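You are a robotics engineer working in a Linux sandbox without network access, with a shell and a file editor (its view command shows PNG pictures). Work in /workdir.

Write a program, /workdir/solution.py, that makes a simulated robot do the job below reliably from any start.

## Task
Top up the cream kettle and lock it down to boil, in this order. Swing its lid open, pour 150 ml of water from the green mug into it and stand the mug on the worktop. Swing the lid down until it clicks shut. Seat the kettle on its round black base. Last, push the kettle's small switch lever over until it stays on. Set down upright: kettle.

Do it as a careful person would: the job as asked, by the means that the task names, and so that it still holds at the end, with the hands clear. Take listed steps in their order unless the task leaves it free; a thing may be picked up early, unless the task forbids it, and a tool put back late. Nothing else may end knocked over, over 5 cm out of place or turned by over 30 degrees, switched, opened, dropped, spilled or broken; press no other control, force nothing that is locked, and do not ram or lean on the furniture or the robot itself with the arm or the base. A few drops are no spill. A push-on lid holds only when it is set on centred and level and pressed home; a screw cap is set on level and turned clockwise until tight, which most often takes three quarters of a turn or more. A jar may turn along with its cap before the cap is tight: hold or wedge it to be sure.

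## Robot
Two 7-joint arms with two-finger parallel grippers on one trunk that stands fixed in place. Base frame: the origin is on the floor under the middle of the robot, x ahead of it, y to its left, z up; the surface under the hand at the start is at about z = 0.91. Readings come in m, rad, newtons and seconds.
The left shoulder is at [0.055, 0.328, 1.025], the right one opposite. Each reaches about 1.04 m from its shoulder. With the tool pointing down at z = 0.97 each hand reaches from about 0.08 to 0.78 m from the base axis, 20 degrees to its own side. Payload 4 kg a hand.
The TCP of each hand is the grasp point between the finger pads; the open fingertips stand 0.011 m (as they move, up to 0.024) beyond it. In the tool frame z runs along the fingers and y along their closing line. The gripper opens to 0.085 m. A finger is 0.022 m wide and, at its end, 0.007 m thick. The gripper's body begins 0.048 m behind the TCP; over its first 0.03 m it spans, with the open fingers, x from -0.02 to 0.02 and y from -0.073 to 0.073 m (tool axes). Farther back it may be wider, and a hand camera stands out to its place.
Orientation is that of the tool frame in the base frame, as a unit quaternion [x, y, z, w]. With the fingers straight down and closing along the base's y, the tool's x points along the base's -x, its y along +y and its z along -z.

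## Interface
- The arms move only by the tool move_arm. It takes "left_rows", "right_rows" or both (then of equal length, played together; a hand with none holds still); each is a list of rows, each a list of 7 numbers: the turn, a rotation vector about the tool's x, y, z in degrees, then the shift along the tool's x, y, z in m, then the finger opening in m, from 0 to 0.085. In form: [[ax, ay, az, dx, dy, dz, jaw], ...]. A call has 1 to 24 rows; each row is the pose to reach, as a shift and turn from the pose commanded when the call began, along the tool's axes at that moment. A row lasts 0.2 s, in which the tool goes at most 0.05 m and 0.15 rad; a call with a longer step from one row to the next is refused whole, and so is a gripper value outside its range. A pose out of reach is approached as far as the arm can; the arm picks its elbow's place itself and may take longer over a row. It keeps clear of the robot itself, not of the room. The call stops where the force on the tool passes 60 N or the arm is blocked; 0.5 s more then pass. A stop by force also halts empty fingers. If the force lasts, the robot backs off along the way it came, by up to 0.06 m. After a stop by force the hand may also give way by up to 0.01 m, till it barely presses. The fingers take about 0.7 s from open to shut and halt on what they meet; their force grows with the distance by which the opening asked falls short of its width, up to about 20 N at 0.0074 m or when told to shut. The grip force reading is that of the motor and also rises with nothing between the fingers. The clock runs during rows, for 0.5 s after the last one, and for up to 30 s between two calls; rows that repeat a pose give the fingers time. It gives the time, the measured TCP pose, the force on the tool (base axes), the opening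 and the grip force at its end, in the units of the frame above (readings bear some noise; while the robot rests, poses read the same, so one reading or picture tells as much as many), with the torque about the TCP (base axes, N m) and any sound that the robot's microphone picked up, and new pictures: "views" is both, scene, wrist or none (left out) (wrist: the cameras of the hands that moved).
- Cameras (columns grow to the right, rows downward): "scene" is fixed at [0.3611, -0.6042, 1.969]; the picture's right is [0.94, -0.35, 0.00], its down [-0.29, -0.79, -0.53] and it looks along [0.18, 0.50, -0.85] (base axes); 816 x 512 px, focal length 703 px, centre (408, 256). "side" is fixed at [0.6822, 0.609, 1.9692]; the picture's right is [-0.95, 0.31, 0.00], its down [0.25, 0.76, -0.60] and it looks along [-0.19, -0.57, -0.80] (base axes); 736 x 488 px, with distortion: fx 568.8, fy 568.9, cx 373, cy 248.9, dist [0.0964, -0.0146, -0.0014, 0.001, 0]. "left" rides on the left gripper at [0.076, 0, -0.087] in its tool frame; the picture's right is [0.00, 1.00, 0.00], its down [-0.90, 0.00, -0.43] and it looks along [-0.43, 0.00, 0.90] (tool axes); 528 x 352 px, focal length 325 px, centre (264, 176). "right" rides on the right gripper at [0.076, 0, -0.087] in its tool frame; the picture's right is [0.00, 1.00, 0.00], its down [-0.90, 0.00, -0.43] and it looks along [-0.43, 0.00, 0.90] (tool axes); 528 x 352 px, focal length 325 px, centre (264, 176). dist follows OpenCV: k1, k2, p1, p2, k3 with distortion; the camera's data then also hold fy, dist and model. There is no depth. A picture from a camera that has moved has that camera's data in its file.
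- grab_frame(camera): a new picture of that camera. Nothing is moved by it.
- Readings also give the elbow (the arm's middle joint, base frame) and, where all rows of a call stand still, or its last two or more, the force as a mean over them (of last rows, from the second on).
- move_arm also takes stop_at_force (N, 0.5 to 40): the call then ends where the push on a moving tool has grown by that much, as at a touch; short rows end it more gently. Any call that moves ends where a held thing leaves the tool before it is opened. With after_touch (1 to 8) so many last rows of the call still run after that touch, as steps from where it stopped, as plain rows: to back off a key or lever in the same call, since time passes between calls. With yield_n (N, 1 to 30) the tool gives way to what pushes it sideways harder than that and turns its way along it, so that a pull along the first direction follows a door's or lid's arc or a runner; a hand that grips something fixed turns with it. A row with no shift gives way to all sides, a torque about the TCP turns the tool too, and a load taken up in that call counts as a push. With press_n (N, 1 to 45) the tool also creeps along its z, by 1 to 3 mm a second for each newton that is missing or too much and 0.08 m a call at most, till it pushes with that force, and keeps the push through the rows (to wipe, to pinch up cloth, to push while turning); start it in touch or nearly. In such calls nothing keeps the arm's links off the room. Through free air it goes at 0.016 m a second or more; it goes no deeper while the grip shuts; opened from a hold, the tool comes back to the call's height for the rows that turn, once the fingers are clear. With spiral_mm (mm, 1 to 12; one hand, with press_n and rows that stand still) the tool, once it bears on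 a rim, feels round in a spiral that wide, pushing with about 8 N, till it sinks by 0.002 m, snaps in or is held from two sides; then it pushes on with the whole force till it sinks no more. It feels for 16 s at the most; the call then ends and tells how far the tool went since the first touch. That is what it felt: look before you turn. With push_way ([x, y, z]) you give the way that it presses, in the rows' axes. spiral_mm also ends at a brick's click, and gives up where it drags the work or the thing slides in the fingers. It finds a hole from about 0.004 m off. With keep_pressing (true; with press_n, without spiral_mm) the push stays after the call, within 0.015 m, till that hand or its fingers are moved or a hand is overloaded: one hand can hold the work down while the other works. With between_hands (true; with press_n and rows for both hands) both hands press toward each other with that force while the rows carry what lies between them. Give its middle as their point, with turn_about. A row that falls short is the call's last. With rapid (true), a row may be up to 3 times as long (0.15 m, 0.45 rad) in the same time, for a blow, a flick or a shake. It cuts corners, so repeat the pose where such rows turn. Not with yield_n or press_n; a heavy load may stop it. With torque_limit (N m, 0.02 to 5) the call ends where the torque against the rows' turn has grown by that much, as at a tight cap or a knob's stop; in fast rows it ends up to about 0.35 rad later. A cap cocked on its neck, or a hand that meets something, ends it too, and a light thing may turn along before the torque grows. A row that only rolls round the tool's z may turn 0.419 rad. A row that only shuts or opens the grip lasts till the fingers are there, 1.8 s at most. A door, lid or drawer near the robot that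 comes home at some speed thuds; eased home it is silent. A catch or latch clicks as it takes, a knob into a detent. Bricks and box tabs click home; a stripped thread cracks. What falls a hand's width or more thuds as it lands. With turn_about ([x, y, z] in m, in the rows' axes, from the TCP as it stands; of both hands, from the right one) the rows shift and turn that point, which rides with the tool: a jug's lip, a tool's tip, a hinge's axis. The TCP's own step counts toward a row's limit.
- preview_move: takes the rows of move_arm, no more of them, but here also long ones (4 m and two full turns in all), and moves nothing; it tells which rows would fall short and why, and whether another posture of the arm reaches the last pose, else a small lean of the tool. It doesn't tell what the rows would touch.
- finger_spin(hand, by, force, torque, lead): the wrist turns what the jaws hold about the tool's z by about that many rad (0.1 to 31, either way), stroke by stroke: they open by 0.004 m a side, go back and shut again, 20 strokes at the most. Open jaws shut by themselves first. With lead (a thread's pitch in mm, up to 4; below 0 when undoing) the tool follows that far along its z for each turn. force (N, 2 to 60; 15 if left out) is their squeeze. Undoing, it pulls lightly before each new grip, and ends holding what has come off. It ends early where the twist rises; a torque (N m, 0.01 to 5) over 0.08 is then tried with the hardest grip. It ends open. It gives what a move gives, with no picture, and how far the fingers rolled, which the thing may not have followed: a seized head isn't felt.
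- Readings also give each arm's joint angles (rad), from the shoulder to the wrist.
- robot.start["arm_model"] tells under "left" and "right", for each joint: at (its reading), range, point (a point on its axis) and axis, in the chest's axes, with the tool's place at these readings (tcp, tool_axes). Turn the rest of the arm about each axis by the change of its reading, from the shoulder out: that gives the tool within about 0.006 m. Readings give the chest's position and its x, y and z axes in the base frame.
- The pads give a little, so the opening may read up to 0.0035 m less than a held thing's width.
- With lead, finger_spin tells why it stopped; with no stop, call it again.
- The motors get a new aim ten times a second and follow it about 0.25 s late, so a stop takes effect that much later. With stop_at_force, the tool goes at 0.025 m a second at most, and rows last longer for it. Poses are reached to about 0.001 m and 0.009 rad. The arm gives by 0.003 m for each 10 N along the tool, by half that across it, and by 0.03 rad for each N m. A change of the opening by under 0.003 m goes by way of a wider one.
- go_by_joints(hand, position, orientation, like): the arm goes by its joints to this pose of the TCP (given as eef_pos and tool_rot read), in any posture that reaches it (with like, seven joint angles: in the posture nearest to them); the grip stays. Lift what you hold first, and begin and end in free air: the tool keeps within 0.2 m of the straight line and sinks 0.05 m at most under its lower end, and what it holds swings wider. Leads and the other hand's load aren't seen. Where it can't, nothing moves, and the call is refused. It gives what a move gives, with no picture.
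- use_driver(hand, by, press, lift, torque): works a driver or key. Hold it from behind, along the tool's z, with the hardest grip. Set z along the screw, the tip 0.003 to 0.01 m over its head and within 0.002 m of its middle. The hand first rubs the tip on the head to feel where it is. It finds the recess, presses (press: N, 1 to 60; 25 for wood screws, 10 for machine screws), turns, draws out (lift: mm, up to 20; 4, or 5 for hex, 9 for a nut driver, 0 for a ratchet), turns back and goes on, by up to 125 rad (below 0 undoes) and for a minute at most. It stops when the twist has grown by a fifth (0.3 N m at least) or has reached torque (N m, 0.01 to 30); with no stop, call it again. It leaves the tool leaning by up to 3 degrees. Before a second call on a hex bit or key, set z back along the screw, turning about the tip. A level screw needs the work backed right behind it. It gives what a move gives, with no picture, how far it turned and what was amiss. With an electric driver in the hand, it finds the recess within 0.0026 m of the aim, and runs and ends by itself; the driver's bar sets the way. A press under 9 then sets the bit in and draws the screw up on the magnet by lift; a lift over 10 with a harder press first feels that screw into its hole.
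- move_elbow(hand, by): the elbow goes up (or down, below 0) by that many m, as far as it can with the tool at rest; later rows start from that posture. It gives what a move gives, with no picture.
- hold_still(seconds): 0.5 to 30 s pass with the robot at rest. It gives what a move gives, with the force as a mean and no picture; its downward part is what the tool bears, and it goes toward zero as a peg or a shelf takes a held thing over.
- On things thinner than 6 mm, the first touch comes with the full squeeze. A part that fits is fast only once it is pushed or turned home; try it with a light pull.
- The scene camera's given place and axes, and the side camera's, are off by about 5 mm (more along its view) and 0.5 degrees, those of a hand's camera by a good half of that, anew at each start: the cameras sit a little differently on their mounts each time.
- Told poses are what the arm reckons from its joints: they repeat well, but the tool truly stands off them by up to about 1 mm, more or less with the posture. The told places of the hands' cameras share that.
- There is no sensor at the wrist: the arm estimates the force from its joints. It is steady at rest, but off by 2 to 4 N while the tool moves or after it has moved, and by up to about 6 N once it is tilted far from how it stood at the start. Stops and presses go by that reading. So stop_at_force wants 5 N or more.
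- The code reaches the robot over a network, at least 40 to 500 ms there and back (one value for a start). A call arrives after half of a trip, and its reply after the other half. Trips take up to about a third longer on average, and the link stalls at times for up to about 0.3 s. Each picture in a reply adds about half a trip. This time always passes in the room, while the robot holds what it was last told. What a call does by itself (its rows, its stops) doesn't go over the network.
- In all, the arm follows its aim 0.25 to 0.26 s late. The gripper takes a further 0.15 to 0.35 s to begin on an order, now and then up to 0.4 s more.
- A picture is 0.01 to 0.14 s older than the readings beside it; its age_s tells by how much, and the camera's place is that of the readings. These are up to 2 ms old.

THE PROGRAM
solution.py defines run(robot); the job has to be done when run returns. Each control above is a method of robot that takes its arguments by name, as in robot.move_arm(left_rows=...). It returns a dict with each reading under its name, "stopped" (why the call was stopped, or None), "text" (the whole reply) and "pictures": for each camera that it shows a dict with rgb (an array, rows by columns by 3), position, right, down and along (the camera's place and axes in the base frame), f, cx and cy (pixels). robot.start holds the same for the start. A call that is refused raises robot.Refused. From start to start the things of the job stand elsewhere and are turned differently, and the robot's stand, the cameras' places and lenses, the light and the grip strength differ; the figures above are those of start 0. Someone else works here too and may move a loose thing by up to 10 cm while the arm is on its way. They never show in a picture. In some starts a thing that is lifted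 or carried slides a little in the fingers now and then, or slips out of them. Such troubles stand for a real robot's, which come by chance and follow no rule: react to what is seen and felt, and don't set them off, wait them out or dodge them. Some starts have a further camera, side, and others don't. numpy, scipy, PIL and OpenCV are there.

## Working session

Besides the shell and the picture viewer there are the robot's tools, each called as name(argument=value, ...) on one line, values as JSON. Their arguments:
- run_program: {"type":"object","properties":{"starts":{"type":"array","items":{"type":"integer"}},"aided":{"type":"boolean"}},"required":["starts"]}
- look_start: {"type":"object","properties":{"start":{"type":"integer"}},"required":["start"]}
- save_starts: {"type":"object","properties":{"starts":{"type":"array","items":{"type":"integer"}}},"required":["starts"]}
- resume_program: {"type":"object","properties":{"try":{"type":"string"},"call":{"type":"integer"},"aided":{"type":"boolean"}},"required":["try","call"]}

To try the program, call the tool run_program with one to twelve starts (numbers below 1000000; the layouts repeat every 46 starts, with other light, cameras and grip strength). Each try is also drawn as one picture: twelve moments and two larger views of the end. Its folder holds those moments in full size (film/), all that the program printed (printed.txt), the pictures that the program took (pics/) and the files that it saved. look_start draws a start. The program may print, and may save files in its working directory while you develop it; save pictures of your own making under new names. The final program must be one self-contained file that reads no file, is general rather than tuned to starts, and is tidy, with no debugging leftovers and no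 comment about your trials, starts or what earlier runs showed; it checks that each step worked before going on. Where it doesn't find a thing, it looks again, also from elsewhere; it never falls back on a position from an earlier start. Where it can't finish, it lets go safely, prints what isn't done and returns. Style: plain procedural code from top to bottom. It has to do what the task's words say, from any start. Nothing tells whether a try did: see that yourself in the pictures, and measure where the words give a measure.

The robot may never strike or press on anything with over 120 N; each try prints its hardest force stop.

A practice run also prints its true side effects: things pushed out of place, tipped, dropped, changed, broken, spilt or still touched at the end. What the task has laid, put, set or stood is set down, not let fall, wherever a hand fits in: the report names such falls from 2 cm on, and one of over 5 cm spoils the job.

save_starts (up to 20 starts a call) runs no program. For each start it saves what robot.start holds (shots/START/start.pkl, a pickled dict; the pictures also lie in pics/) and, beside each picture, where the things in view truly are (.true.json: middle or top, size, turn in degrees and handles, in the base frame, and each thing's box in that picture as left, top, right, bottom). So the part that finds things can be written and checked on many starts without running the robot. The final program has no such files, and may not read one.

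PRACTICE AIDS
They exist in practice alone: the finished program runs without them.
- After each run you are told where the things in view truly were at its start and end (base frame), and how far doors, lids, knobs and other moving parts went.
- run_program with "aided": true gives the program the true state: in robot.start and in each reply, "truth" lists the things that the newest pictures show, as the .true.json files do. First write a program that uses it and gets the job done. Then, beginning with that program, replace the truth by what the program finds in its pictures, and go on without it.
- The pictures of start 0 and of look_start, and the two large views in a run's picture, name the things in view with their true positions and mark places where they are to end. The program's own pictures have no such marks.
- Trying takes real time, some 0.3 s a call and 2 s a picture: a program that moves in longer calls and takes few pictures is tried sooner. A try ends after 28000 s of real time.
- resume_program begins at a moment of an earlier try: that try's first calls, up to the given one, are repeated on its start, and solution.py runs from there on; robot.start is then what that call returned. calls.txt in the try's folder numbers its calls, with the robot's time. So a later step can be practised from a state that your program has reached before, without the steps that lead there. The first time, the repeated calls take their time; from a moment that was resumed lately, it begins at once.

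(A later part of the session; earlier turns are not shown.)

```bash
cd /workdir; ls; ls dev dev/src; wc -l dev/src/*; cat dev/build.sh; cat dev/src/10_head.py dev/src/20_geom.py
```

```text
__pycache__
dev
pics
runs
shots
solution.py
start0
view
dev:
build.sh
cam.py
dbg.py
e1.py
e2.py
e3.py
e4.py
e5.py
e6.py
kin0.py
level.py
lg.sh
lib0.py
mock.py
mont.py
quiet.py
src
summ.py
t_arr.py
t_map.py
t_plan.py
t_slide.py

dev/src:
10_head.py
20_geom.py
30_arm.py
40_move.py
60_plan.py
   54 dev/src/10_head.py
  101 dev/src/20_geom.py
  308 dev/src/30_arm.py
  112 dev/src/40_move.py
  265 dev/src/60_plan.py
  840 total
#!/bin/bash
# build.sh [extra dev files...]  : concatenates dev/src/*.py (+ extras) into solution.py
cd /workdir; python3 - "$@" <<'P'
import sys,glob
parts=[open(f).read().strip('\n') for f in sorted(glob.glob('dev/src/*.py'))+sys.argv[1:]]
open('solution.py','w').write('\n\n\n'.join(parts)+'\n')
P
python3 -m py_compile solution.py
"""Top up the kettle from the green mug, shut it, seat it on its base and switch it on."""

import heapq
import itertools
from types import SimpleNamespace

import cv2
import numpy as np
from scipy import ndimage
from scipy.spatial.transform import Rotation

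HANDS = ("left", "right")
AHEAD, LEFT, UP = np.eye(3)
WORKTOP_Z = 0.91
JAW_OPEN = 0.085
CAMERA_AT = np.array([0.076, 0.0, -0.087])
CAMERA_ALONG = np.array([-0.4306, 0.0, 0.9025])

# Kettle frame: origin under the middle of the body, x toward the handle, z up.
KNOB = np.array([-0.0128, 0.0, 0.2225])
HINGE = np.array([0.0616, 0.0, 0.199])
LID_OPEN = np.radians(82)
KETTLE_RIM_Z = 0.196
KETTLE_HANDLE = np.array([[0.060, 0, 0.179], [0.100, 0, 0.180], [0.121, 0, 0.160],
                          [0.127, 0, 0.065], [0.105, 0, 0.043], [0.076, 0, 0.036]])
LEVER_BEARING = np.radians(-60)
LEVER_PIVOT = np.array([0.072, 0.0, 0.022])
LEVER_PADDLE = np.array([0.116, 0.0, 0.026])
LEVER_ON = np.radians(14)
HOOK_ROLL = np.radians(12)
HOOK_RISE = 0.014

# Mug frame: origin under the middle of the body, x toward the handle, z up.
MUG_RADIUS = 0.039
MUG_HEIGHT = 0.095
MUG_BORE = 0.035
MUG_FLOOR_Z = 0.006
MUG_LIFT = 0.226
WANTED_ML = 150

BASE_RADIUS = 0.0895
BASE_RIM_Z = 0.023
BASE_SEAT_Z = 0.017

# Kitchen frame: origin at the worktop's front left corner, x toward the wall.
SINK = np.array([[0.092, -0.782, 0], [0.597, -0.782, 0], [0.597, -1.312, 0], [0.092, -1.312, 0]])


class Setback(Exception):
    """A step did not work out this time."""


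def changed(record, **fields):
    return SimpleNamespace(**{**vars(record), **fields})
# ---------------------------------------------------------------- geometry
# A pose is a 4 x 4 matrix; the helpers also take stacks of them.

def unit(v):
    v = np.asarray(v, float)
    return v / np.maximum(np.linalg.norm(v, axis=-1, keepdims=True), 1e-12)


def wrap(angle):
    return (angle + np.pi) % (2 * np.pi) - np.pi


def heading(angle):
    return np.stack([np.cos(angle), np.sin(angle), np.zeros_like(angle, float)], -1)


def bearing(v):
    return np.arctan2(v[..., 1], v[..., 0])


def degrees_range(first, last, step):
    return np.radians(np.arange(first, last + 1, step))


def yaw_of(pose):
    return bearing(axis(pose, 0))


def place(pose):
    return pose[..., :3, 3]


def axis(pose, index):
    return pose[..., :3, index]


def make_pose(at=(0, 0, 0), turn=(0, 0, 0)):
    pose = np.eye(4)
    pose[:3, :3] = cv2.Rodrigues(np.array(turn, float))[0]
    pose[:3, 3] = at
    return pose


def turn_about(point, turn):
    return make_pose(point, turn) @ make_pose(-np.asarray(point, float))


def pose_along(at, z, x):
    """The pose at a point whose z axis is given and whose x axis is as near to x as can be."""
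    z = unit(z)
    x = unit(x - z * np.dot(x, z))
    pose = np.eye(4)
    pose[:3] = np.column_stack([x, np.cross(z, x), z, at])
    return pose


def tool_pose(at, course, pitch, roll=0.0):
    """The tool pointing along a course and pitched down; without roll its camera is on top."""
    level = np.array([[0, 0, 1, 0], [0, -1, 0, 0], [1, 0, 0, 0], [0, 0, 0, 1]])
    return make_pose(at, UP * course) @ make_pose(turn=LEFT * pitch) @ level @ make_pose(turn=UP * roll)


def standing(x, y, yaw=0.0, height=0.0):
    return make_pose([x, y, WORKTOP_Z + height], UP * yaw)


def raised(pose, height):
    return make_pose(UP * height) @ pose


def backed(pose, distance):
    return pose @ make_pose(-UP * distance)


def apply(pose, points):
    points = np.asarray(points, float)
    shift = place(pose) if points.ndim == 1 else place(pose)[..., None, :]
    return points @ np.swapaxes(pose[..., :3, :3], -1, -2) + shift


def turn_between(a, b):
    """Rotation vector, in base axes, from pose a to pose b."""
    return Rotation.from_matrix(b[..., :3, :3] @ np.swapaxes(a[..., :3, :3], -1, -2)).as_rotvec()


def gap_between(a, b):
    return np.linalg.norm(place(b) - place(a), axis=-1), np.linalg.norm(turn_between(a, b), axis=-1)


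def in_steps(poses, step, turn):
    """Poses along the straight legs between the given ones, without the first."""
    out = []
    for a, b in zip(poses[:-1], poses[1:]):
        distance, angle = gap_between(a, b)
        count = max(1, int(np.ceil(max(np.max(distance) / step, np.max(angle) / turn))))
        whole_turn = turn_between(a, b)
        for share in np.arange(1, count + 1) / count:
            pose = a + (b - a) * share
            pose[..., :3, :3] = Rotation.from_rotvec(whole_turn * share).as_matrix() @ a[..., :3, :3]
            out.append(pose)
    return out
```

```bash
cd /workdir; cat dev/src/30_arm.py
```

```text
# ---------------------------------------------------------------- arm kinematics

def read_arm(start, hand):
    model = start["arm_model"][hand]
    chest = np.eye(4)
    chest[:3] = np.column_stack([*start["chest axes"], start["chest position"]])
    points = apply(chest, model["point"] + [model["tcp"]])
    axes = unit(np.array(model["axis"]) @ chest[:3, :3].T)
    tool = chest @ pose_along(model["tcp"], model["tool_axes"][2], model["tool_axes"][0])
    low, high = np.array(model["range"]).T
    low[3] = max(low[3], 0.25)
    return SimpleNamespace(at=np.array(model["at"]), low=low, high=high, foot=points[0], axes=axes,
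                           links=np.diff(points, axis=0), tool=tool[:3, :3],
                           shoulder=np.array([*points[0, :2], points[1, 2]]),
                           skews=np.array([np.cross(np.eye(3), a) for a in axes]))


def forward(arm, joints):
    """Tool poses, joint points and joint axes for rows of joint angles."""
    angles = np.atleast_2d(joints) - arm.at
    count = len(angles)
    sines, cosines = np.sin(angles)[..., None, None], np.cos(angles)[..., None, None]
    turns = np.eye(3) + sines * arm.skews + (1 - cosines) * (arm.skews @ arm.skews)
    points, axes = np.empty((2, count, 7, 3))
    rotation, point = np.eye(3), arm.foot
    for i in range(7):
        points[:, i], axes[:, i] = point, rotation @ arm.axes[i]
        rotation = rotation @ turns[:, i]
        point = point + rotation @ arm.links[i]
    tools = np.tile(np.eye(4), (count, 1, 1))
    tools[:, :3, :3], tools[:, :3, 3] = rotation @ arm.tool, point
    return tools, points, axes


def follow(arm, joints, targets, rounds=2):
    """The nearest joint angles that reach the targets, and by how much they fall short."""
    bending = [1, 3, 5]
    for done in range(rounds + 1):
        tools, points, axes = forward(arm, joints)
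        twist = np.cross(tools[:, :3, :3], targets[..., :3, :3], axis=-2).sum(-1) / 2
        miss = np.concatenate([place(targets) - place(tools), 0.3 * twist], 1)
        if done == rounds:
            return joints, np.linalg.norm(miss, axis=1)
        rates = np.concatenate([np.cross(axes, place(tools)[:, None] - points), 0.3 * axes], 2)
        change = (rates @ np.linalg.solve(np.swapaxes(rates, 1, 2) @ rates + 1e-4 * np.eye(6), miss[..., None]))[..., 0]
        joints = joints + change / np.maximum(1, np.abs(change).max(1, keepdims=True) / 0.4)
        joints[:, bending] = np.clip(joints[:, bending], arm.low[bending], arm.high[bending])


def postures(arm, targets, swivels):
    """Joint angles for the targets, with the elbow swung out of its highest place by the swivels."""
    (tool,), (points,), (axes,) = forward(arm, np.zeros(7))
    upper, fore, palm = np.linalg.norm(np.diff([points[1], points[3], points[5], place(tool)], axis=0), axis=1)
    rest = pose_along(UP, UP, np.cross(axes[3], UP))[:3, :3]
    signs = np.sign(axes @ (UP + axes[3]))
    span = place(targets) - palm * axis(targets, 2) - arm.shoulder
    length = np.clip(np.linalg.norm(span, axis=1), upper - fore + 0.01, upper + fore - 0.002)
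    along = unit(span)
    across = unit(np.cross(UP, along))
    hinge = across * np.cos(swivels)[:, None] + np.cross(along, across) * np.sin(swivels)[:, None]
    rise = np.arccos((upper ** 2 + length ** 2 - fore ** 2) / (2 * upper * length))
    bend = np.arccos((length ** 2 - upper ** 2 - fore ** 2) / (2 * upper * fore))
    bone = Rotation.from_rotvec(-hinge * rise[:, None]).apply(along)
    upper_arm = np.stack([np.cross(hinge, bone), hinge, bone], -1)
    forearm = upper_arm @ Rotation.from_rotvec(LEFT * bend[:, None]).as_matrix()
    wrist = np.swapaxes(forearm, 1, 2) @ targets[:, :3, :3] @ tool[:3, :3].T @ rest
    return signs * np.column_stack([*ball_joint(rest.T @ upper_arm), bend, *ball_joint(wrist)])


def ball_joint(m):
    """The angles about z, y and z that make up the rotations."""
    return np.arctan2(m[:, 1, 2], m[:, 0, 2]), np.arccos(m[:, 2, 2].clip(-1, 1)), np.arctan2(m[:, 2, 1], -m[:, 2, 0])


def twins(tracks):
    """The four joint tracks (shoulder or wrist turned over) that give the arm the same shapes."""
    out = []
    for shoulder, wrist in itertools.product((0, 1), repeat=2):
        twin = tracks * [1, 1 - 2 * shoulder, 1, 1, 1, 1 - 2 * wrist, 1]
        twin = twin + np.pi * np.array([shoulder, 0, shoulder, 0, wrist, 0, wrist])
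        out.append(twin + wrap(twin[0]) - twin[0])
    return np.array(out)


# ---------------------------------------------------------------- clearance
# The arms and their loads are sets of balls (x, y, z, radius); the room is a list of solids.

def block(pose, low, high):
    low, high = np.array(low), np.array(high)
    return "block", pose @ make_pose((low + high) / 2), (high - low) / 2


def drum(pose, foot_radius, top_radius, height):
    return "drum", pose, (foot_radius, top_radius, height)


def rod(a, b, radius):
    return "rod", make_pose(a), (np.subtract(b, a), radius)


def distance_to(solid, points):
    kind, pose, size = solid
    local = (points - place(pose)) @ pose[:3, :3]
    if kind == "rod":
        span, radius = size
        share = np.clip(local @ span / (span @ span), 0, 1)
        return np.linalg.norm(local - share[..., None] * span, axis=-1) - radius
    if kind == "block":
        outside = np.moveaxis(np.abs(local) - size, -1, 0)
    else:
        foot_radius, top_radius, height = size
        radius = np.interp(local[..., 2], [0, height], [foot_radius, top_radius])
        outside = np.array([np.hypot(local[..., 0], local[..., 1]) - radius,
                            np.abs(local[..., 2] - height / 2) - height / 2])
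    return np.sqrt((np.maximum(outside, 0) ** 2).sum(0)) + np.minimum(outside.max(0), 0)


def room_for(solids, centres, radii):
    """Least distance, up to 0.1 m, between the solids and each row of balls."""
    least = np.full(len(centres), 0.1)
    low, high = centres.min(0), centres.max(0)
    reach = np.linalg.norm(high - low, axis=1) / 2 + radii + 0.1
    for solid in solids:
        near = distance_to(solid, (low + high) / 2) < reach
        if near.any():
            least = np.minimum(least, (distance_to(solid, centres[:, near]) - radii[near]).min(1))
    return least


def fingertip(jaw):
    """How far the fingertips stand beyond the TCP."""
    return 0.024 - 0.013 * (jaw / JAW_OPEN) ** 2.5


def finger_balls(jaw):
    tip, half = fingertip(jaw), jaw / 2
    one = np.array([[0, half + 0.004, tip - 0.008, 0.011], [0, half + 0.008, tip - 0.028, 0.013],
                    [0, half + 0.016, tip - 0.050, 0.017]])
    return np.vstack([one, one * [1, -1, 1, 1]])


def palm_balls(jaw):
    paired = np.array([[0, 0.040 + 0.18 * jaw, -0.066, 0.020], [0, 0.018, -0.070, 0.024], [0.056, 0.026, -0.150, 0.027]])
    single = [[0.083, 0, -0.100, 0.023], [0.053, 0, -0.115, 0.015], [-0.038, 0, -0.102, 0.028]]
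    trunk = [[0, 0, -depth, 0.042] for depth in (0.115, 0.15, 0.19, 0.23, 0.27)]
    return np.vstack([paired, paired * [1, -1, 1, 1], single, trunk])


def link_balls(points, axes):
    shoulder, elbow, wrist = points[:, 1], points[:, 3], points[:, 5]
    centres = [shoulder + (elbow - shoulder) * share for share in (0.55, 0.7, 0.85)]
    centres += [elbow + side * 0.03 * axes[:, 3] for side in (-1, 1)]
    centres += [elbow + (wrist - elbow) * share for share in (0.2, 0.4, 0.6, 0.8)]
    centres += [wrist + side * 0.028 * axes[:, 5] for side in (-1, 1)]
    return np.stack(centres, 1), np.array([0.058] * 5 + [0.052] * 4 + [0.043] * 2)


def kitchen_solids(corner):
    """Wall, microwave, tap and plug, from the worktop's front left corner."""
    return [block(corner, (0.62, -2, -1), (1.2, 2, 2)), block(corner, (0.09, 0.08, -0.1), (0.62, 0.7, 0.215)),
            block(corner, (0.33, -1.14, 0), (0.62, -1.01, 0.37)),
            block(corner, (0.575, -0.345, 0.12), (0.62, -0.255, 0.22))]


def lid_pose(kettle, lid):
    return kettle @ turn_about(HINGE, LEFT * lid)


def lid_solids(kettle, lid):
    top = lid_pose(kettle, lid)
    return [drum(top @ make_pose([0.003, 0, KETTLE_RIM_Z]), 0.06, 0.04, 0.014),
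            rod(*apply(top, [KNOB - 0.012 * UP, KNOB - 0.004 * UP]), 0.012)]


def kettle_solids(kettle, lid):
    handle = apply(kettle, KETTLE_HANDLE[[0, 1, 2, 3, 5]])
    spout = apply(kettle, [[-0.045, 0, 0.17], [-0.068, 0, 0.186]])
    return [drum(kettle, 0.079, 0.063, KETTLE_RIM_Z), rod(*spout, 0.014), *lid_solids(kettle, lid),
            block(kettle @ make_pose(turn=UP * LEVER_BEARING), (0.07, -0.014, 0.016), (0.127, 0.014, 0.028)),
            *[rod(a, b, 0.012) for a, b in zip(handle[:-1], handle[1:])]]


def mug_solids(mug):
    return [drum(mug, MUG_RADIUS, MUG_RADIUS, MUG_HEIGHT), block(mug, (0.03, -0.007, 0.02), (0.076, 0.007, 0.083))]


def robot_solids(bot, hand):
    """The parts of the robot that this hand's arm has to keep away from."""
    other = other_hand(hand)
    (tool,), (points,), _ = forward(bot.arm[other], bot.joints[other])
    solids = [rod(arm.shoulder - 0.4 * UP, arm.shoulder - 0.01 * UP, 0.065) for arm in bot.arm.values()]
    solids += [rod((-0.08, 0, 0.7), (-0.08, 0, 1.5), 0.04), rod((-0.03, -0.04, 1.54), (-0.03, 0.04, 1.54), 0.1),
               block(np.eye(4), (-0.2, -0.45, 0), (0.16, 0.45, 0.75)),
               rod(points[1], points[3], 0.07), rod(points[3], points[5], 0.065),
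               rod(points[5], apply(tool, [0, 0, -0.03]), 0.055),
               block(tool, (-0.056, -0.075, -0.17), (0.1, 0.075, -0.04))]
    return solids


def other_hand(hand):
    return HANDS[hand == "left"]


def things_solids(bot, *without):
    """All that stands above the worktop, but for the things named."""
    makers = {"kitchen": kitchen_solids, "mug": mug_solids, "kettle": lambda pose: kettle_solids(pose, bot.lid),
              "base": lambda pose: [drum(pose, BASE_RADIUS, BASE_RADIUS, BASE_RIM_Z)],
              "mill": lambda pose: [drum(pose, 0.032, 0.026, 0.182)]}
    return [solid for name, pose in bot.things.items() if name not in without for solid in makers[name](pose)]


def surroundings(bot, hand, *without):
    """What an arm has to keep clear of; until the kitchen is found, that is all below the kettle's height."""
    if "kitchen" in bot.things:
        ground = block(bot.things["kitchen"], (0, -2, -1), (0.7, 0.8, 0))
    else:
        ground = block(standing(0.25, 0), (0, -2, -1), (1, 2, 0.23))
    return robot_solids(bot, hand) + things_solids(bot, *without) + [ground]


def arm_room(arm, joints, solids, tool_balls, link_solids=()):
    """Clearance of the whole arm from the solids, and of its links alone from the link solids."""
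    tools, points, axes = forward(arm, joints)
    return np.minimum(room_for(solids, apply(tools, tool_balls[:, :3]), tool_balls[:, 3]),
                      room_for([*solids, *link_solids], *link_balls(points, axes)) - 0.015)


def hand_balls(jaw):
    return np.vstack([finger_balls(jaw), palm_balls(jaw)])


# ---------------------------------------------------------------- judging paths

def rate(bot, hand, plans, solids, jaw, link_solids=(), load_solids=()):
    """Add to each plan's cost (infinite where it can't be done) and give it the joint angles to begin with.

    A plan's path is a list of tool poses; its load is the balls, in the tool frame, of what the hand carries.
    """
    if not plans:
        return plans
    arm, balls = bot.arm[hand], hand_balls(jaw)
    swivels = np.radians([0, -30, 30, -60, 60])
    legs = np.swapaxes(np.repeat([plan.path for plan in plans], len(swivels), 0), 0, 1)
    joints = postures(arm, legs[0], np.tile(swivels, len(plans)))
    steps = [legs[0], *in_steps(legs, 0.05, 0.25)]
    tracks = np.zeros((len(steps), len(joints), 7))
    room = np.full(len(joints), 0.1)
    alive = np.arange(len(joints))
    for i, targets in enumerate(steps):
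        joints, miss = follow(arm, joints, targets[alive], 2 if i else 3)
        tracks[i, alive] = joints
        room[alive] = np.minimum(room[alive], arm_room(arm, joints, solids, balls, link_solids))
        if load_solids:
            loads = np.array([plan.load for plan in plans])[alive // len(swivels)]
            centres = apply(targets[alive], loads[..., :3])
            room[alive] = np.minimum(room[alive], room_for(load_solids, centres, loads[0, :, 3]))
        good = (miss < 0.002) & (room[alive] > 0.008)
        joints, alive = joints[good], alive[good]
        if not len(alive):
            return []
    tracks = twins(tracks[:, alive])
    slack = np.minimum(tracks - arm.low, arm.high - tracks).min(1) / [2.5, 1, 2.5, 1, 2.5, 1, 2.5]
    costs = (2 * np.exp(-slack / 0.15).sum(-1) + 3 * np.exp(-room[alive] / 0.02)
             + 0.1 * np.abs(np.diff(tracks, axis=1)).max(-1).sum(1)
             + 0.15 * np.abs(tracks[:, 0] - bot.joints[hand]).max(-1))
    costs[slack.min(-1) < 0.04] = np.inf
    rated = {}
    for column in np.argsort(-costs.min(0)):
        twin, number = costs[:, column].argmin(), alive[column] // len(swivels)
        if np.isfinite(costs[twin, column]):
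            rated[number] = changed(plans[number], hand=hand, jaw=jaw, joints=tracks[twin, 0, column],
                                    cost=plans[number].cost + costs[twin, column])
    return list(rated.values())


def joint_route(arm, start, goal, solids, balls):
    """The shortest chain of joint angles to the goal that keeps the arm clear of the solids, or None."""
    ends = arm_room(arm, np.array([start, goal]), solids, balls)

    def clear(joints):
        away = np.abs(joints[:, None] - [start, goal]).max(-1)
        return arm_room(arm, joints, solids, balls) > np.minimum(0.04, (ends - 0.004 + 0.06 * away).min(1))

    line = np.linspace(start, goal, 6)
    tools = forward(arm, line)[0]
    shifts = itertools.product((0, -0.1), (0, -0.1, 0.1), (0, 0.06, 0.14, 0.25), (0, 0.08))
    targets = np.vstack([make_pose(shift) @ backed(tools, back) for *shift, back in shifts])
    stops = follow(arm, np.tile(line, (len(targets) // len(line), 1)), targets, 5)[0]
    stops = np.vstack([stops, stops + np.random.default_rng(0).normal(0, 0.3, stops.shape)])
    stops = stops[clear(stops) & (stops > arm.low + 0.1).all(1) & (stops < arm.high - 0.1).all(1)]
    stops = np.vstack([start, goal, stops])
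    to_goal = np.abs(stops - goal).max(1) + 0.25 * (np.arange(len(stops)) != 1)
    queue, reached, checks = [(0, 0, [0])], set(), 0
    while queue and checks < 1500:
        _, length, way = heapq.heappop(queue)
        if way[-1] in reached:
            continue
        checks += 1
        a, b = stops[way[-2:][0]], stops[way[-1]]
        if not clear(np.linspace(a, b, int(np.abs(b - a).max() / 0.04) + 2)).all():
            continue
        if way[-1] == 1:
            return list(stops[way[1:]])
        reached.add(way[-1])
        lengths = length + 0.25 + np.abs(stops - b).max(1) + 0.1 * np.linalg.norm(stops - b, axis=1)
        for stop in set(range(len(stops))) - reached:
            heapq.heappush(queue, (lengths[stop] + to_goal[stop], lengths[stop], way + [stop]))
    return None
```

```bash
cd /workdir; cat dev/src/40_move.py
```

```text
# ---------------------------------------------------------------- moving

def note(bot, reply):
    """Keep the readings of a reply."""
    for hand in HANDS:
        bot.joints[hand] = np.array(reply[hand + "_joint angles"])
        bot.tool[hand] = make_pose(reply[hand + "_eef_pos"], Rotation.from_quat(reply[hand + "_tool_rot"]).as_rotvec())
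        bot.width[hand] = reply[hand + "_gripper_width"]
        bot.force[hand] = np.array(reply.get(hand + "_mean force", reply[hand + "_ft_force"]))
    bot.clicks += "click" in str(reply.get("heard", ""))
    return reply


def play(bot, hand, poses, jaw=None, **options):
    """Send one row for each pose; gives the reason if the hand did not get to the last one."""
    if jaw is not None:
        bot.jaw[hand] = jaw
    for first in range(0, len(poses), 24):
        chunk = np.array(poses[first:first + 24])
        moves = np.linalg.inv(bot.aim[hand]) @ chunk
        rows = np.column_stack([Rotation.from_matrix(moves[:, :3, :3]).as_rotvec(degrees=True), place(moves),
                                np.full(len(moves), bot.jaw[hand])])
        reply = note(bot, bot.robot.move_arm(**{hand + "_rows": rows.tolist()}, **options))
        if reply["stopped"] or "out of reach" in reply["text"]:
            bot.aim[hand] = bot.tool[hand]
            return reply["stopped"] or "out of reach"
        bot.aim[hand] = chunk[-1]
    return None


def glide(bot, hand, poses, jaw=None, speed=0.15, spin=0.6):
    """Move the tool in straight legs through the poses, at the speed (m/s) and spin (rad/s)."""
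    reason = play(bot, hand, in_steps([bot.aim[hand], *poses], 0.2 * speed, 0.2 * spin), jaw)
    if reason:
        raise Setback(f"the {hand} hand was stopped: {reason}")


def feel(bot, hand, poses, force):
    """Move slowly through the poses; tells whether a push of that force ended the move."""
    return bool(play(bot, hand, in_steps([bot.aim[hand], *poses], 0.005, 0.04), stop_at_force=force))


def set_jaw(bot, hand, jaw):
    play(bot, hand, [bot.aim[hand]], jaw)


def pause(bot, seconds):
    note(bot, bot.robot.hold_still(seconds=seconds))


def swing(bot, hand, goal):
    """Go straight to the joint angles, in parts that keep the tool near a line; tells whether the arm got there."""
    start = bot.joints[hand]
    tools = forward(bot.arm[hand], np.linspace(start, goal, 15))[0]
    ends = place(tools[[0, -1]])
    short = np.abs(goal - start).max() < 0.3
    if short or (distance_to(rod(ends[0], ends[1] + 1e-6, 0), place(tools)).max() < 0.14
                 and place(tools)[:, 2].min() > ends[:, 2].min() - 0.03):
        try:
            reply = note(bot, bot.robot.go_by_joints(
                hand=hand, position=ends[1].tolist(), like=goal.tolist(),
                orientation=Rotation.from_matrix(tools[-1, :3, :3]).as_quat().tolist()))
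        except bot.robot.Refused:
            if short:
                return False
        else:
            bot.aim[hand] = bot.tool[hand] if reply["stopped"] else tools[-1]
            if reply["stopped"]:
                raise Setback(f"the {hand} arm was stopped: {reply['stopped']}")
            return np.abs(goal - bot.joints[hand]).max() < 0.3
    return swing(bot, hand, (start + goal) / 2) and swing(bot, hand, goal)


def travel(bot, hand, goal):
    """Bring the empty arm to the joint angles through free air."""
    for _ in range(3):
        route = joint_route(bot.arm[hand], bot.joints[hand], goal, surroundings(bot, hand), hand_balls(bot.jaw[hand]))
        if route and all(swing(bot, hand, stop) for stop in route):
            return
        play(bot, hand, in_steps([bot.aim[hand], raised(bot.aim[hand], 0.04)], 0.02, 1))
    raise Setback(f"the {hand} arm found no free way")


def rest(bot, hand):
    if np.abs(bot.joints[hand] - bot.rest[hand]).max() > 0.3:
        travel(bot, hand, bot.rest[hand])


def looking_at(target, course, pitch, distance, roll=0.0):
    """The tool pose whose camera looks at the target along a course, pitched down, from a distance."""
    pose = tool_pose(target, course, pitch - np.cos(roll) * np.arccos(CAMERA_ALONG[2]), roll)
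    return pose @ make_pose(-CAMERA_AT - distance * CAMERA_ALONG)


def resting_joints(bot, hand):
    """A posture out of the other arm's way, from which the hand's camera sees the worktop before the robot."""
    side = 1 if hand == "right" else -1
    plans = [new_plan([looking_at([0.6, -0.06 * side, WORKTOP_Z], np.radians(course) * side, np.radians(pitch), 0.72)],
                      abs(course - 60) / 20 + abs(pitch - 48) / 10) for course in (50, 60) for pitch in (48, 54)]
    return cheapest(rate(bot, hand, plans, surroundings(bot, hand), JAW_OPEN)).joints


def wake(robot):
    """The program's state: what the robot reads, what it was told, and what it has found."""
    bot = SimpleNamespace(robot=robot, arm={hand: read_arm(robot.start, hand) for hand in HANDS}, joints={}, tool={},
                          width={}, force={}, clicks=0, things={}, lid=0.0, latched=True, poured=0.0,
                          cameras=list(robot.start["pictures"]), mounts={})
    note(bot, robot.start)
    bot.aim = dict(bot.tool)
    bot.jaw = {hand: min(JAW_OPEN, bot.width[hand]) for hand in HANDS}
    bot.rest = {hand: resting_joints(bot, hand) for hand in HANDS}
    return bot
```

```bash
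cd /workdir; cat dev/src/60_plan.py
```

```text
# ---------------------------------------------------------------- ways to do each step
# A grip is a tool pose in the frame of the thing that is gripped. Each planner gives the plans that one hand
# can carry out; a path begins with a far and a near place to look from, followed by the grip.

def new_plan(path, cost=0.0, **details):
    return SimpleNamespace(path=path, cost=cost, **details)


def cheapest(plans):
    return min(plans, key=lambda plan: plan.cost, default=new_plan([], np.inf))


def best_plan(bot, planner, *arguments, **things):
    """The cheapest plan of either hand, the other one resting, if the things named stood as given."""
    plans = []
    for hand in HANDS:
        supposed = changed(bot, things={**bot.things, **things}, joints={**bot.rest, hand: bot.joints[hand]})
        plans += planner(supposed, hand, *arguments)
    return cheapest(plans)


def way_in(pose, distance):
    return [raised(backed(pose, distance + 0.03), 0.06), backed(pose, distance), pose]


def balls_fit(poses, solids, balls, room):
    return room_for(solids, apply(np.array(poses), balls[:, :3]), balls[:, 3]).min() > room


def in_tool(grip, centres, radii):
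    return np.column_stack([apply(np.linalg.inv(grip), centres), radii])


def kettle_load(grip):
    foot = 0.056 * heading(degrees_range(0, 315, 45)) + 0.022 * UP
    others = [[0, 0, 0.08], [0, 0, 0.15], [-0.06, 0, 0.185], [0.12, 0, 0.06], [0.12, 0, 0.11], [0.115, 0, 0.165]]
    lever = 0.108 * heading(LEVER_BEARING) + 0.022 * UP
    return in_tool(grip, np.vstack([foot, others, lever]), [0.026] * 8 + [0.076, 0.072] + [0.024] * 5)


def mug_load(grip):
    ring = 0.026 * heading(degrees_range(0, 300, 60))
    centres = np.vstack([ring + 0.012 * UP, ring + 0.083 * UP, [[0, 0, 0.048], [0.055, 0, 0.04], [0.055, 0, 0.065]]])
    return in_tool(grip, centres, [0.016] * 12 + [0.041, 0.022, 0.022])


def plan_lid(bot, hand, first, last):
    """Swing the lid by its knob, which pivots between the finger pads, from one angle to the other."""
    kettle, angles = bot.things["kettle"], np.linspace(first, last, 13)
    plans = []
    for course, shut, opened in itertools.product(degrees_range(0, 330, 30), (64, 90, 116), (64, 90, 116)):
        pitches = np.radians(np.interp(angles, [0, LID_OPEN], [shut, opened]))
        arc = [lid_pose(kettle, angle) @ backed(tool_pose(KNOB, course, pitch), 0.0155)
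               for angle, pitch in zip(angles, pitches)]
        plans.append(new_plan(way_in(arc[0], 0.05) + arc[1:] + [backed(arc[-1], 0.06)], 0.3 * abs(np.sin(course))))
    solids = surroundings(bot, hand, "kettle")
    return rate(bot, hand, plans, solids, 0.045, kettle_solids(kettle, LID_OPEN))


def plan_slide(bot, hand, goal):
    """Slide and turn the kettle on the worktop by the top of its handle, or draw it nearer by its knob."""
    kettle = bot.things["kettle"]
    short_way = wrap(yaw_of(goal) - yaw_of(kettle))
    turns = [turn for turn in short_way + 2 * np.pi * np.array([-1, 0, 1]) if abs(turn) < np.radians(220)]
    grips = [(make_pose([0.092, 0, 0.181], AHEAD * np.radians(lean)) @ tool_pose(0 * UP, np.pi, np.radians(pitch), roll),
              abs(lean) / 80 + abs(pitch - 80) / 100)
             for pitch, lean, roll in itertools.product((55, 80, 105), (-40, -20, 0, 20, 40), (0, np.pi))]
    if abs(short_way) < 0.3 and (place(goal) - place(kettle)) @ axis(kettle, 0) < 0:
        grips += [(backed(tool_pose(KNOB, course, np.radians(pitch)), 0.0165), 3.0)
                  for course in degrees_range(-60, 60, 30) for pitch in (50, 64)]
    plans = []
    for turn, (grip, cost) in itertools.product(turns, grips):
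        way = [make_pose(place(kettle) + share * (place(goal) - place(kettle)), UP * (yaw_of(kettle) + share * turn)) @ grip
               for share in np.linspace(0, 1, 11)]
        plans.append(new_plan(way_in(way[0], 0.06) + way[1:] + [backed(way[-1], 0.06)], cost,
                              grip=grip, load=kettle_load(grip)))
    return rate(bot, hand, plans, surroundings(bot, hand, "kettle"), 0.05, (), things_solids(bot, "kettle"))


POUR_PITCH = 22


def mug_grip(course, pitch):
    return tool_pose([0, 0, np.interp(pitch, np.radians([20, 50]), [0.060, 0.074])], course, pitch)


def clear_of_handle(pitches):
    """The courses and pitches at which the open hand can go round the mug's body."""
    return [(course, pitch) for pitch in np.radians(pitches) for course in degrees_range(-180, 165, 15)
            if balls_fit([backed(mug_grip(course, pitch), back) for back in (0, 0.02, 0.04, 0.06)],
                         mug_solids(np.eye(4))[1:], hand_balls(JAW_OPEN), 0.005)]


def plan_mug_shift(bot, hand, goal):
    """Stand the mug elsewhere, lifting it only a little."""
    mug, plans = bot.things["mug"], []
    for course, pitch in clear_of_handle([35, 50, 65, 80]):
        grip = mug_grip(course, pitch)
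        path = way_in(mug @ grip, 0.08) + [raised(mug @ grip, 0.015), raised(goal @ grip, 0.015), goal @ grip]
        plans.append(new_plan(path + [backed(path[-1], 0.08)], grip=grip, load=mug_load(grip), goal=goal))
    return rate(bot, hand, plans, surroundings(bot, hand, "mug"), JAW_OPEN, (), things_solids(bot, "mug"))


def pouring_pose(kettle, direction, lip_bearing, tilt):
    """The mug tipped in a direction over the lip that lies at a bearing from its handle.

    Both its lip and its foot stay low over the kettle's mouth, since a slow trickle runs down its outside.
    """
    tilts = np.radians([0, 25, 45, 60, 72])
    ahead = np.interp(tilt, tilts, [0.010, 0.014, 0.019, 0.017, 0.019])
    foot = np.interp(tilt, tilts, [0.030, 0.018, 0.007, 0.008, 0.009])
    lip = apply(kettle, UP * (KETTLE_RIM_Z + foot + MUG_HEIGHT * np.cos(tilt))) + ahead * heading(direction)
    return (make_pose(lip, UP * direction) @ make_pose(turn=LEFT * tilt)
            @ make_pose([-MUG_RADIUS, 0, -MUG_HEIGHT], -UP * lip_bearing))


def plan_pour(bot, hand):
    """Take the mug round its body from the side and tip it into the open kettle, between the fingers."""
    mug, kettle = bot.things["mug"], bot.things["kettle"]
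    solids = surroundings(bot, hand, "mug", "kettle") + kettle_solids(kettle, LID_OPEN)
    picks, tips, plans = [], [], []
    for course, pitch in clear_of_handle([POUR_PITCH]):
        grip = mug_grip(course, pitch)
        picks.append(new_plan(way_in(mug @ grip, 0.07) + [raised(mug @ grip, MUG_LIFT)], course=course, grip=grip))
    picks = rate(bot, hand, picks, solids, JAW_OPEN)
    for side, aside in itertools.product(degrees_range(-45, 45, 15), degrees_range(-30, 30, 10)) if picks else ():
        direction = yaw_of(kettle) + side / 2 + aside
        path = [pouring_pose(kettle, direction, side, tilt) @ mug_grip(0, np.radians(POUR_PITCH))
                for tilt in np.radians([80, 60, 45, 25, 0])]
        tips.append(new_plan(path, direction=direction, side=side))
    for pick, tip in itertools.product(picks, rate(bot, hand, tips, solids, JAW_OPEN)):
        lip = pick.course + tip.side
        if abs(wrap(lip)) > np.radians(69):
            plans.append(changed(pick, path=pick.path + tip.path[::-1], direction=tip.direction, lip=lip,
                                 cost=pick.cost + tip.cost + 0.3 * abs(wrap(tip.direction - lip - yaw_of(mug)))))
    plans = [changed(plan, cost=0, load=mug_load(plan.grip)) for plan in sorted(plans, key=lambda plan: plan.cost)[:100]]
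    return rate(bot, hand, plans, solids, JAW_OPEN, (), things_solids(bot, "mug", "kettle") + lid_solids(kettle, LID_OPEN))


def plan_press(bot, hand):
    """Push the lever's paddle down with the tips of the shut fingers."""
    kettle = bot.things["kettle"]
    lever = kettle @ make_pose(turn=UP * LEVER_BEARING)
    plans = []
    for aside, pitch in itertools.product(degrees_range(-90, 90, 30), np.radians([35, 50, 65])):
        tip = tool_pose(LEVER_PADDLE, np.pi + aside, pitch)
        touch = lever @ tip @ make_pose([0.011, 0, -fingertip(0)])
        near = raised(backed(touch, 0.03), 0.015)
        path = [raised(backed(near, 0.05), 0.05), near, raised(touch, 0.012), touch]
        if balls_fit(path, kettle_solids(kettle, 0), palm_balls(0), 0.012):
            plans.append(new_plan(path, 0.2 * abs(aside) + abs(pitch - np.radians(50))))
    return rate(bot, hand, plans, surroundings(bot, hand, "kettle", "base"), 0, kettle_solids(kettle, 0))


def hook_grip(side, roll):
    """Both fingers through the handle, to be spread; rolled, they bear against the handle's top and the body."""
    return make_pose([0.091, 0.005 * side, 0.110], LEFT * roll) @ pose_along(0 * UP, side * LEFT, AHEAD)


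def seat_pose(bot, yaw):
    return standing(*place(bot.things["base"])[:2], yaw, BASE_SEAT_Z)


def lever_costs(bot):
    """For each way that the kettle may face on its base, how hard the lever is to reach."""
    return {yaw: best_plan(bot, plan_press, kettle=seat_pose(bot, yaw)).cost for yaw in degrees_range(0, 340, 20)}


def plan_carry(bot, hand, levers):
    """Carry the kettle by its handle to the base, and turn it so that the lever can be reached there."""
    kettle = bot.things["kettle"]
    plans = []
    for side, (yaw, lever_cost), height in itertools.product((-1, 1), levers.items(), (0.05, 0.125)):
        if np.isfinite(lever_cost) and abs(wrap(yaw - yaw_of(kettle))) < np.radians(150):
            slack, bearing_grip = hook_grip(side, 0), raised(hook_grip(side, HOOK_ROLL), HOOK_RISE)
            seat = seat_pose(bot, yaw)
            stations = [raised(kettle, height), raised(seat, height - BASE_SEAT_Z)]
            path = (way_in(kettle @ slack, 0.06) + [station @ bearing_grip for station in stations]
                    + way_in(seat @ slack, 0.06)[::-1])
            plans.append(new_plan(path, 0.5 * lever_cost + 4 * height, side=side, yaw=yaw, height=height,
                                  load=kettle_load(bearing_grip)))
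    return rate(bot, hand, plans, surroundings(bot, hand, "kettle"), 0.06, (), things_solids(bot, "kettle", "base"))


# ---------------------------------------------------------------- where to put things

HANDY_KETTLE = standing(0.53, -0.13, np.radians(-98))
HANDY_MUG = standing(0.53, 0.10, np.radians(15))
TURNING_PLACE = (0.5, -0.27)


def free_spots(bot, name, wished, turns, count):
    """The poses nearest to the wished one at which the kettle or the mug stands free on the worktop."""
    load = (kettle_load if name == "kettle" else mug_load)(np.eye(4))
    border = 0.11 if name == "kettle" else 0.07
    solids, corner = things_solids(bot, name), np.linalg.inv(bot.things["kitchen"])
    shifts = np.arange(-6, 7) * 0.055
    spots = []
    for x, y, turn in sorted(itertools.product(shifts, shifts, turns), key=lambda s: np.linalg.norm(s * np.array([1, 1, 0.2]))):
        spot = standing(*(place(wished)[:2] + [x, y]), yaw_of(wished) + turn)
        depth, across, _ = apply(corner, place(spot))
        if depth > border and SINK[0, 1] + border < across < -border and balls_fit([spot], solids, load, 0.03):
            spots.append(spot)
        if len(spots) == count:
            break
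    return spots


def first_good(options, good):
    """The first option that costs less than good, which grows as the search goes on; else the cheapest."""
    seen = []
    for option in options:
        seen.append(option)
        if cheapest(seen).cost < good + 0.1 * len(seen):
            break
    return cheapest(seen)


def without_mug(bot):
    return changed(bot, things={name: pose for name, pose in bot.things.items() if name != "mug"})


def filling_places(bot, mug, count):
    """Places for the kettle, its present one first, each with the cost of filling it there and carrying it off."""
    cleared = without_mug(bot)
    levers = None
    for number, kettle in enumerate([bot.things["kettle"]] + free_spots(cleared, "kettle", HANDY_KETTLE, (0, -0.26, 0.26), count)):
        cost = best_plan(bot, plan_lid, 0, LID_OPEN, kettle=kettle, mug=mug).cost + (number > 0)
        if np.isfinite(cost) and balls_fit([kettle], mug_solids(mug), kettle_load(np.eye(4)), 0.02 * (number > 0)):
            cost += best_plan(bot, plan_pour, kettle=kettle, mug=mug).cost
            if np.isfinite(cost):
                levers = levers or lever_costs(cleared)
                cost += 0.5 * min(best_plan(cleared, plan_carry, levers, kettle=kettle).cost, 4)
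                yield new_plan([], cost, kettle=kettle, mug=mug)


def mug_shifts(bot):
    """Ways to stand the mug where it is easier to pour from, each with the cost of the filling that follows."""
    for spot in free_spots(bot, "mug", HANDY_MUG, (0, -0.4, 0.4), 30):
        plan = best_plan(bot, plan_mug_shift, spot)
        if plan.cost < 4:
            yield changed(plan, cost=0.5 * plan.cost + 1 + first_good(filling_places(bot, spot, 4), 6).cost)


def pours(bot):
    """Ways to pour, each with the cost of carrying the kettle past the place where the mug ends up."""
    levers = lever_costs(without_mug(bot))
    unhindered = min(best_plan(without_mug(bot), plan_carry, levers).cost, 6)
    for goal in [None] + free_spots(bot, "mug", bot.things["mug"], (0,), 40)[1:]:
        carry = best_plan(bot, plan_carry, levers, mug=bot.things["mug"] if goal is None else goal)
        hindrance = min(carry.cost, 6) - unhindered
        if goal is None or hindrance < 1.2:
            plan = best_plan(bot, plan_pour, goal)
            yield changed(plan, cost=plan.cost + hindrance + 0.5 * (goal is not None))


def slides_toward(bot, goal):
    """The slide that brings the kettle to the goal, then those from whose end a second one does."""
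    yield best_plan(bot, plan_slide, goal)
    for spot in free_spots(bot, "kettle", standing(*TURNING_PLACE), (0,), 6):
        for turn in degrees_range(0, 330, 30):
            stop = standing(*place(spot)[:2], yaw_of(bot.things["kettle"]) + turn)
            plan = best_plan(bot, plan_slide, stop)
            if np.isfinite(plan.cost):
                yield changed(plan, cost=plan.cost + min(best_plan(bot, plan_slide, goal, kettle=stop).cost, 8))
```

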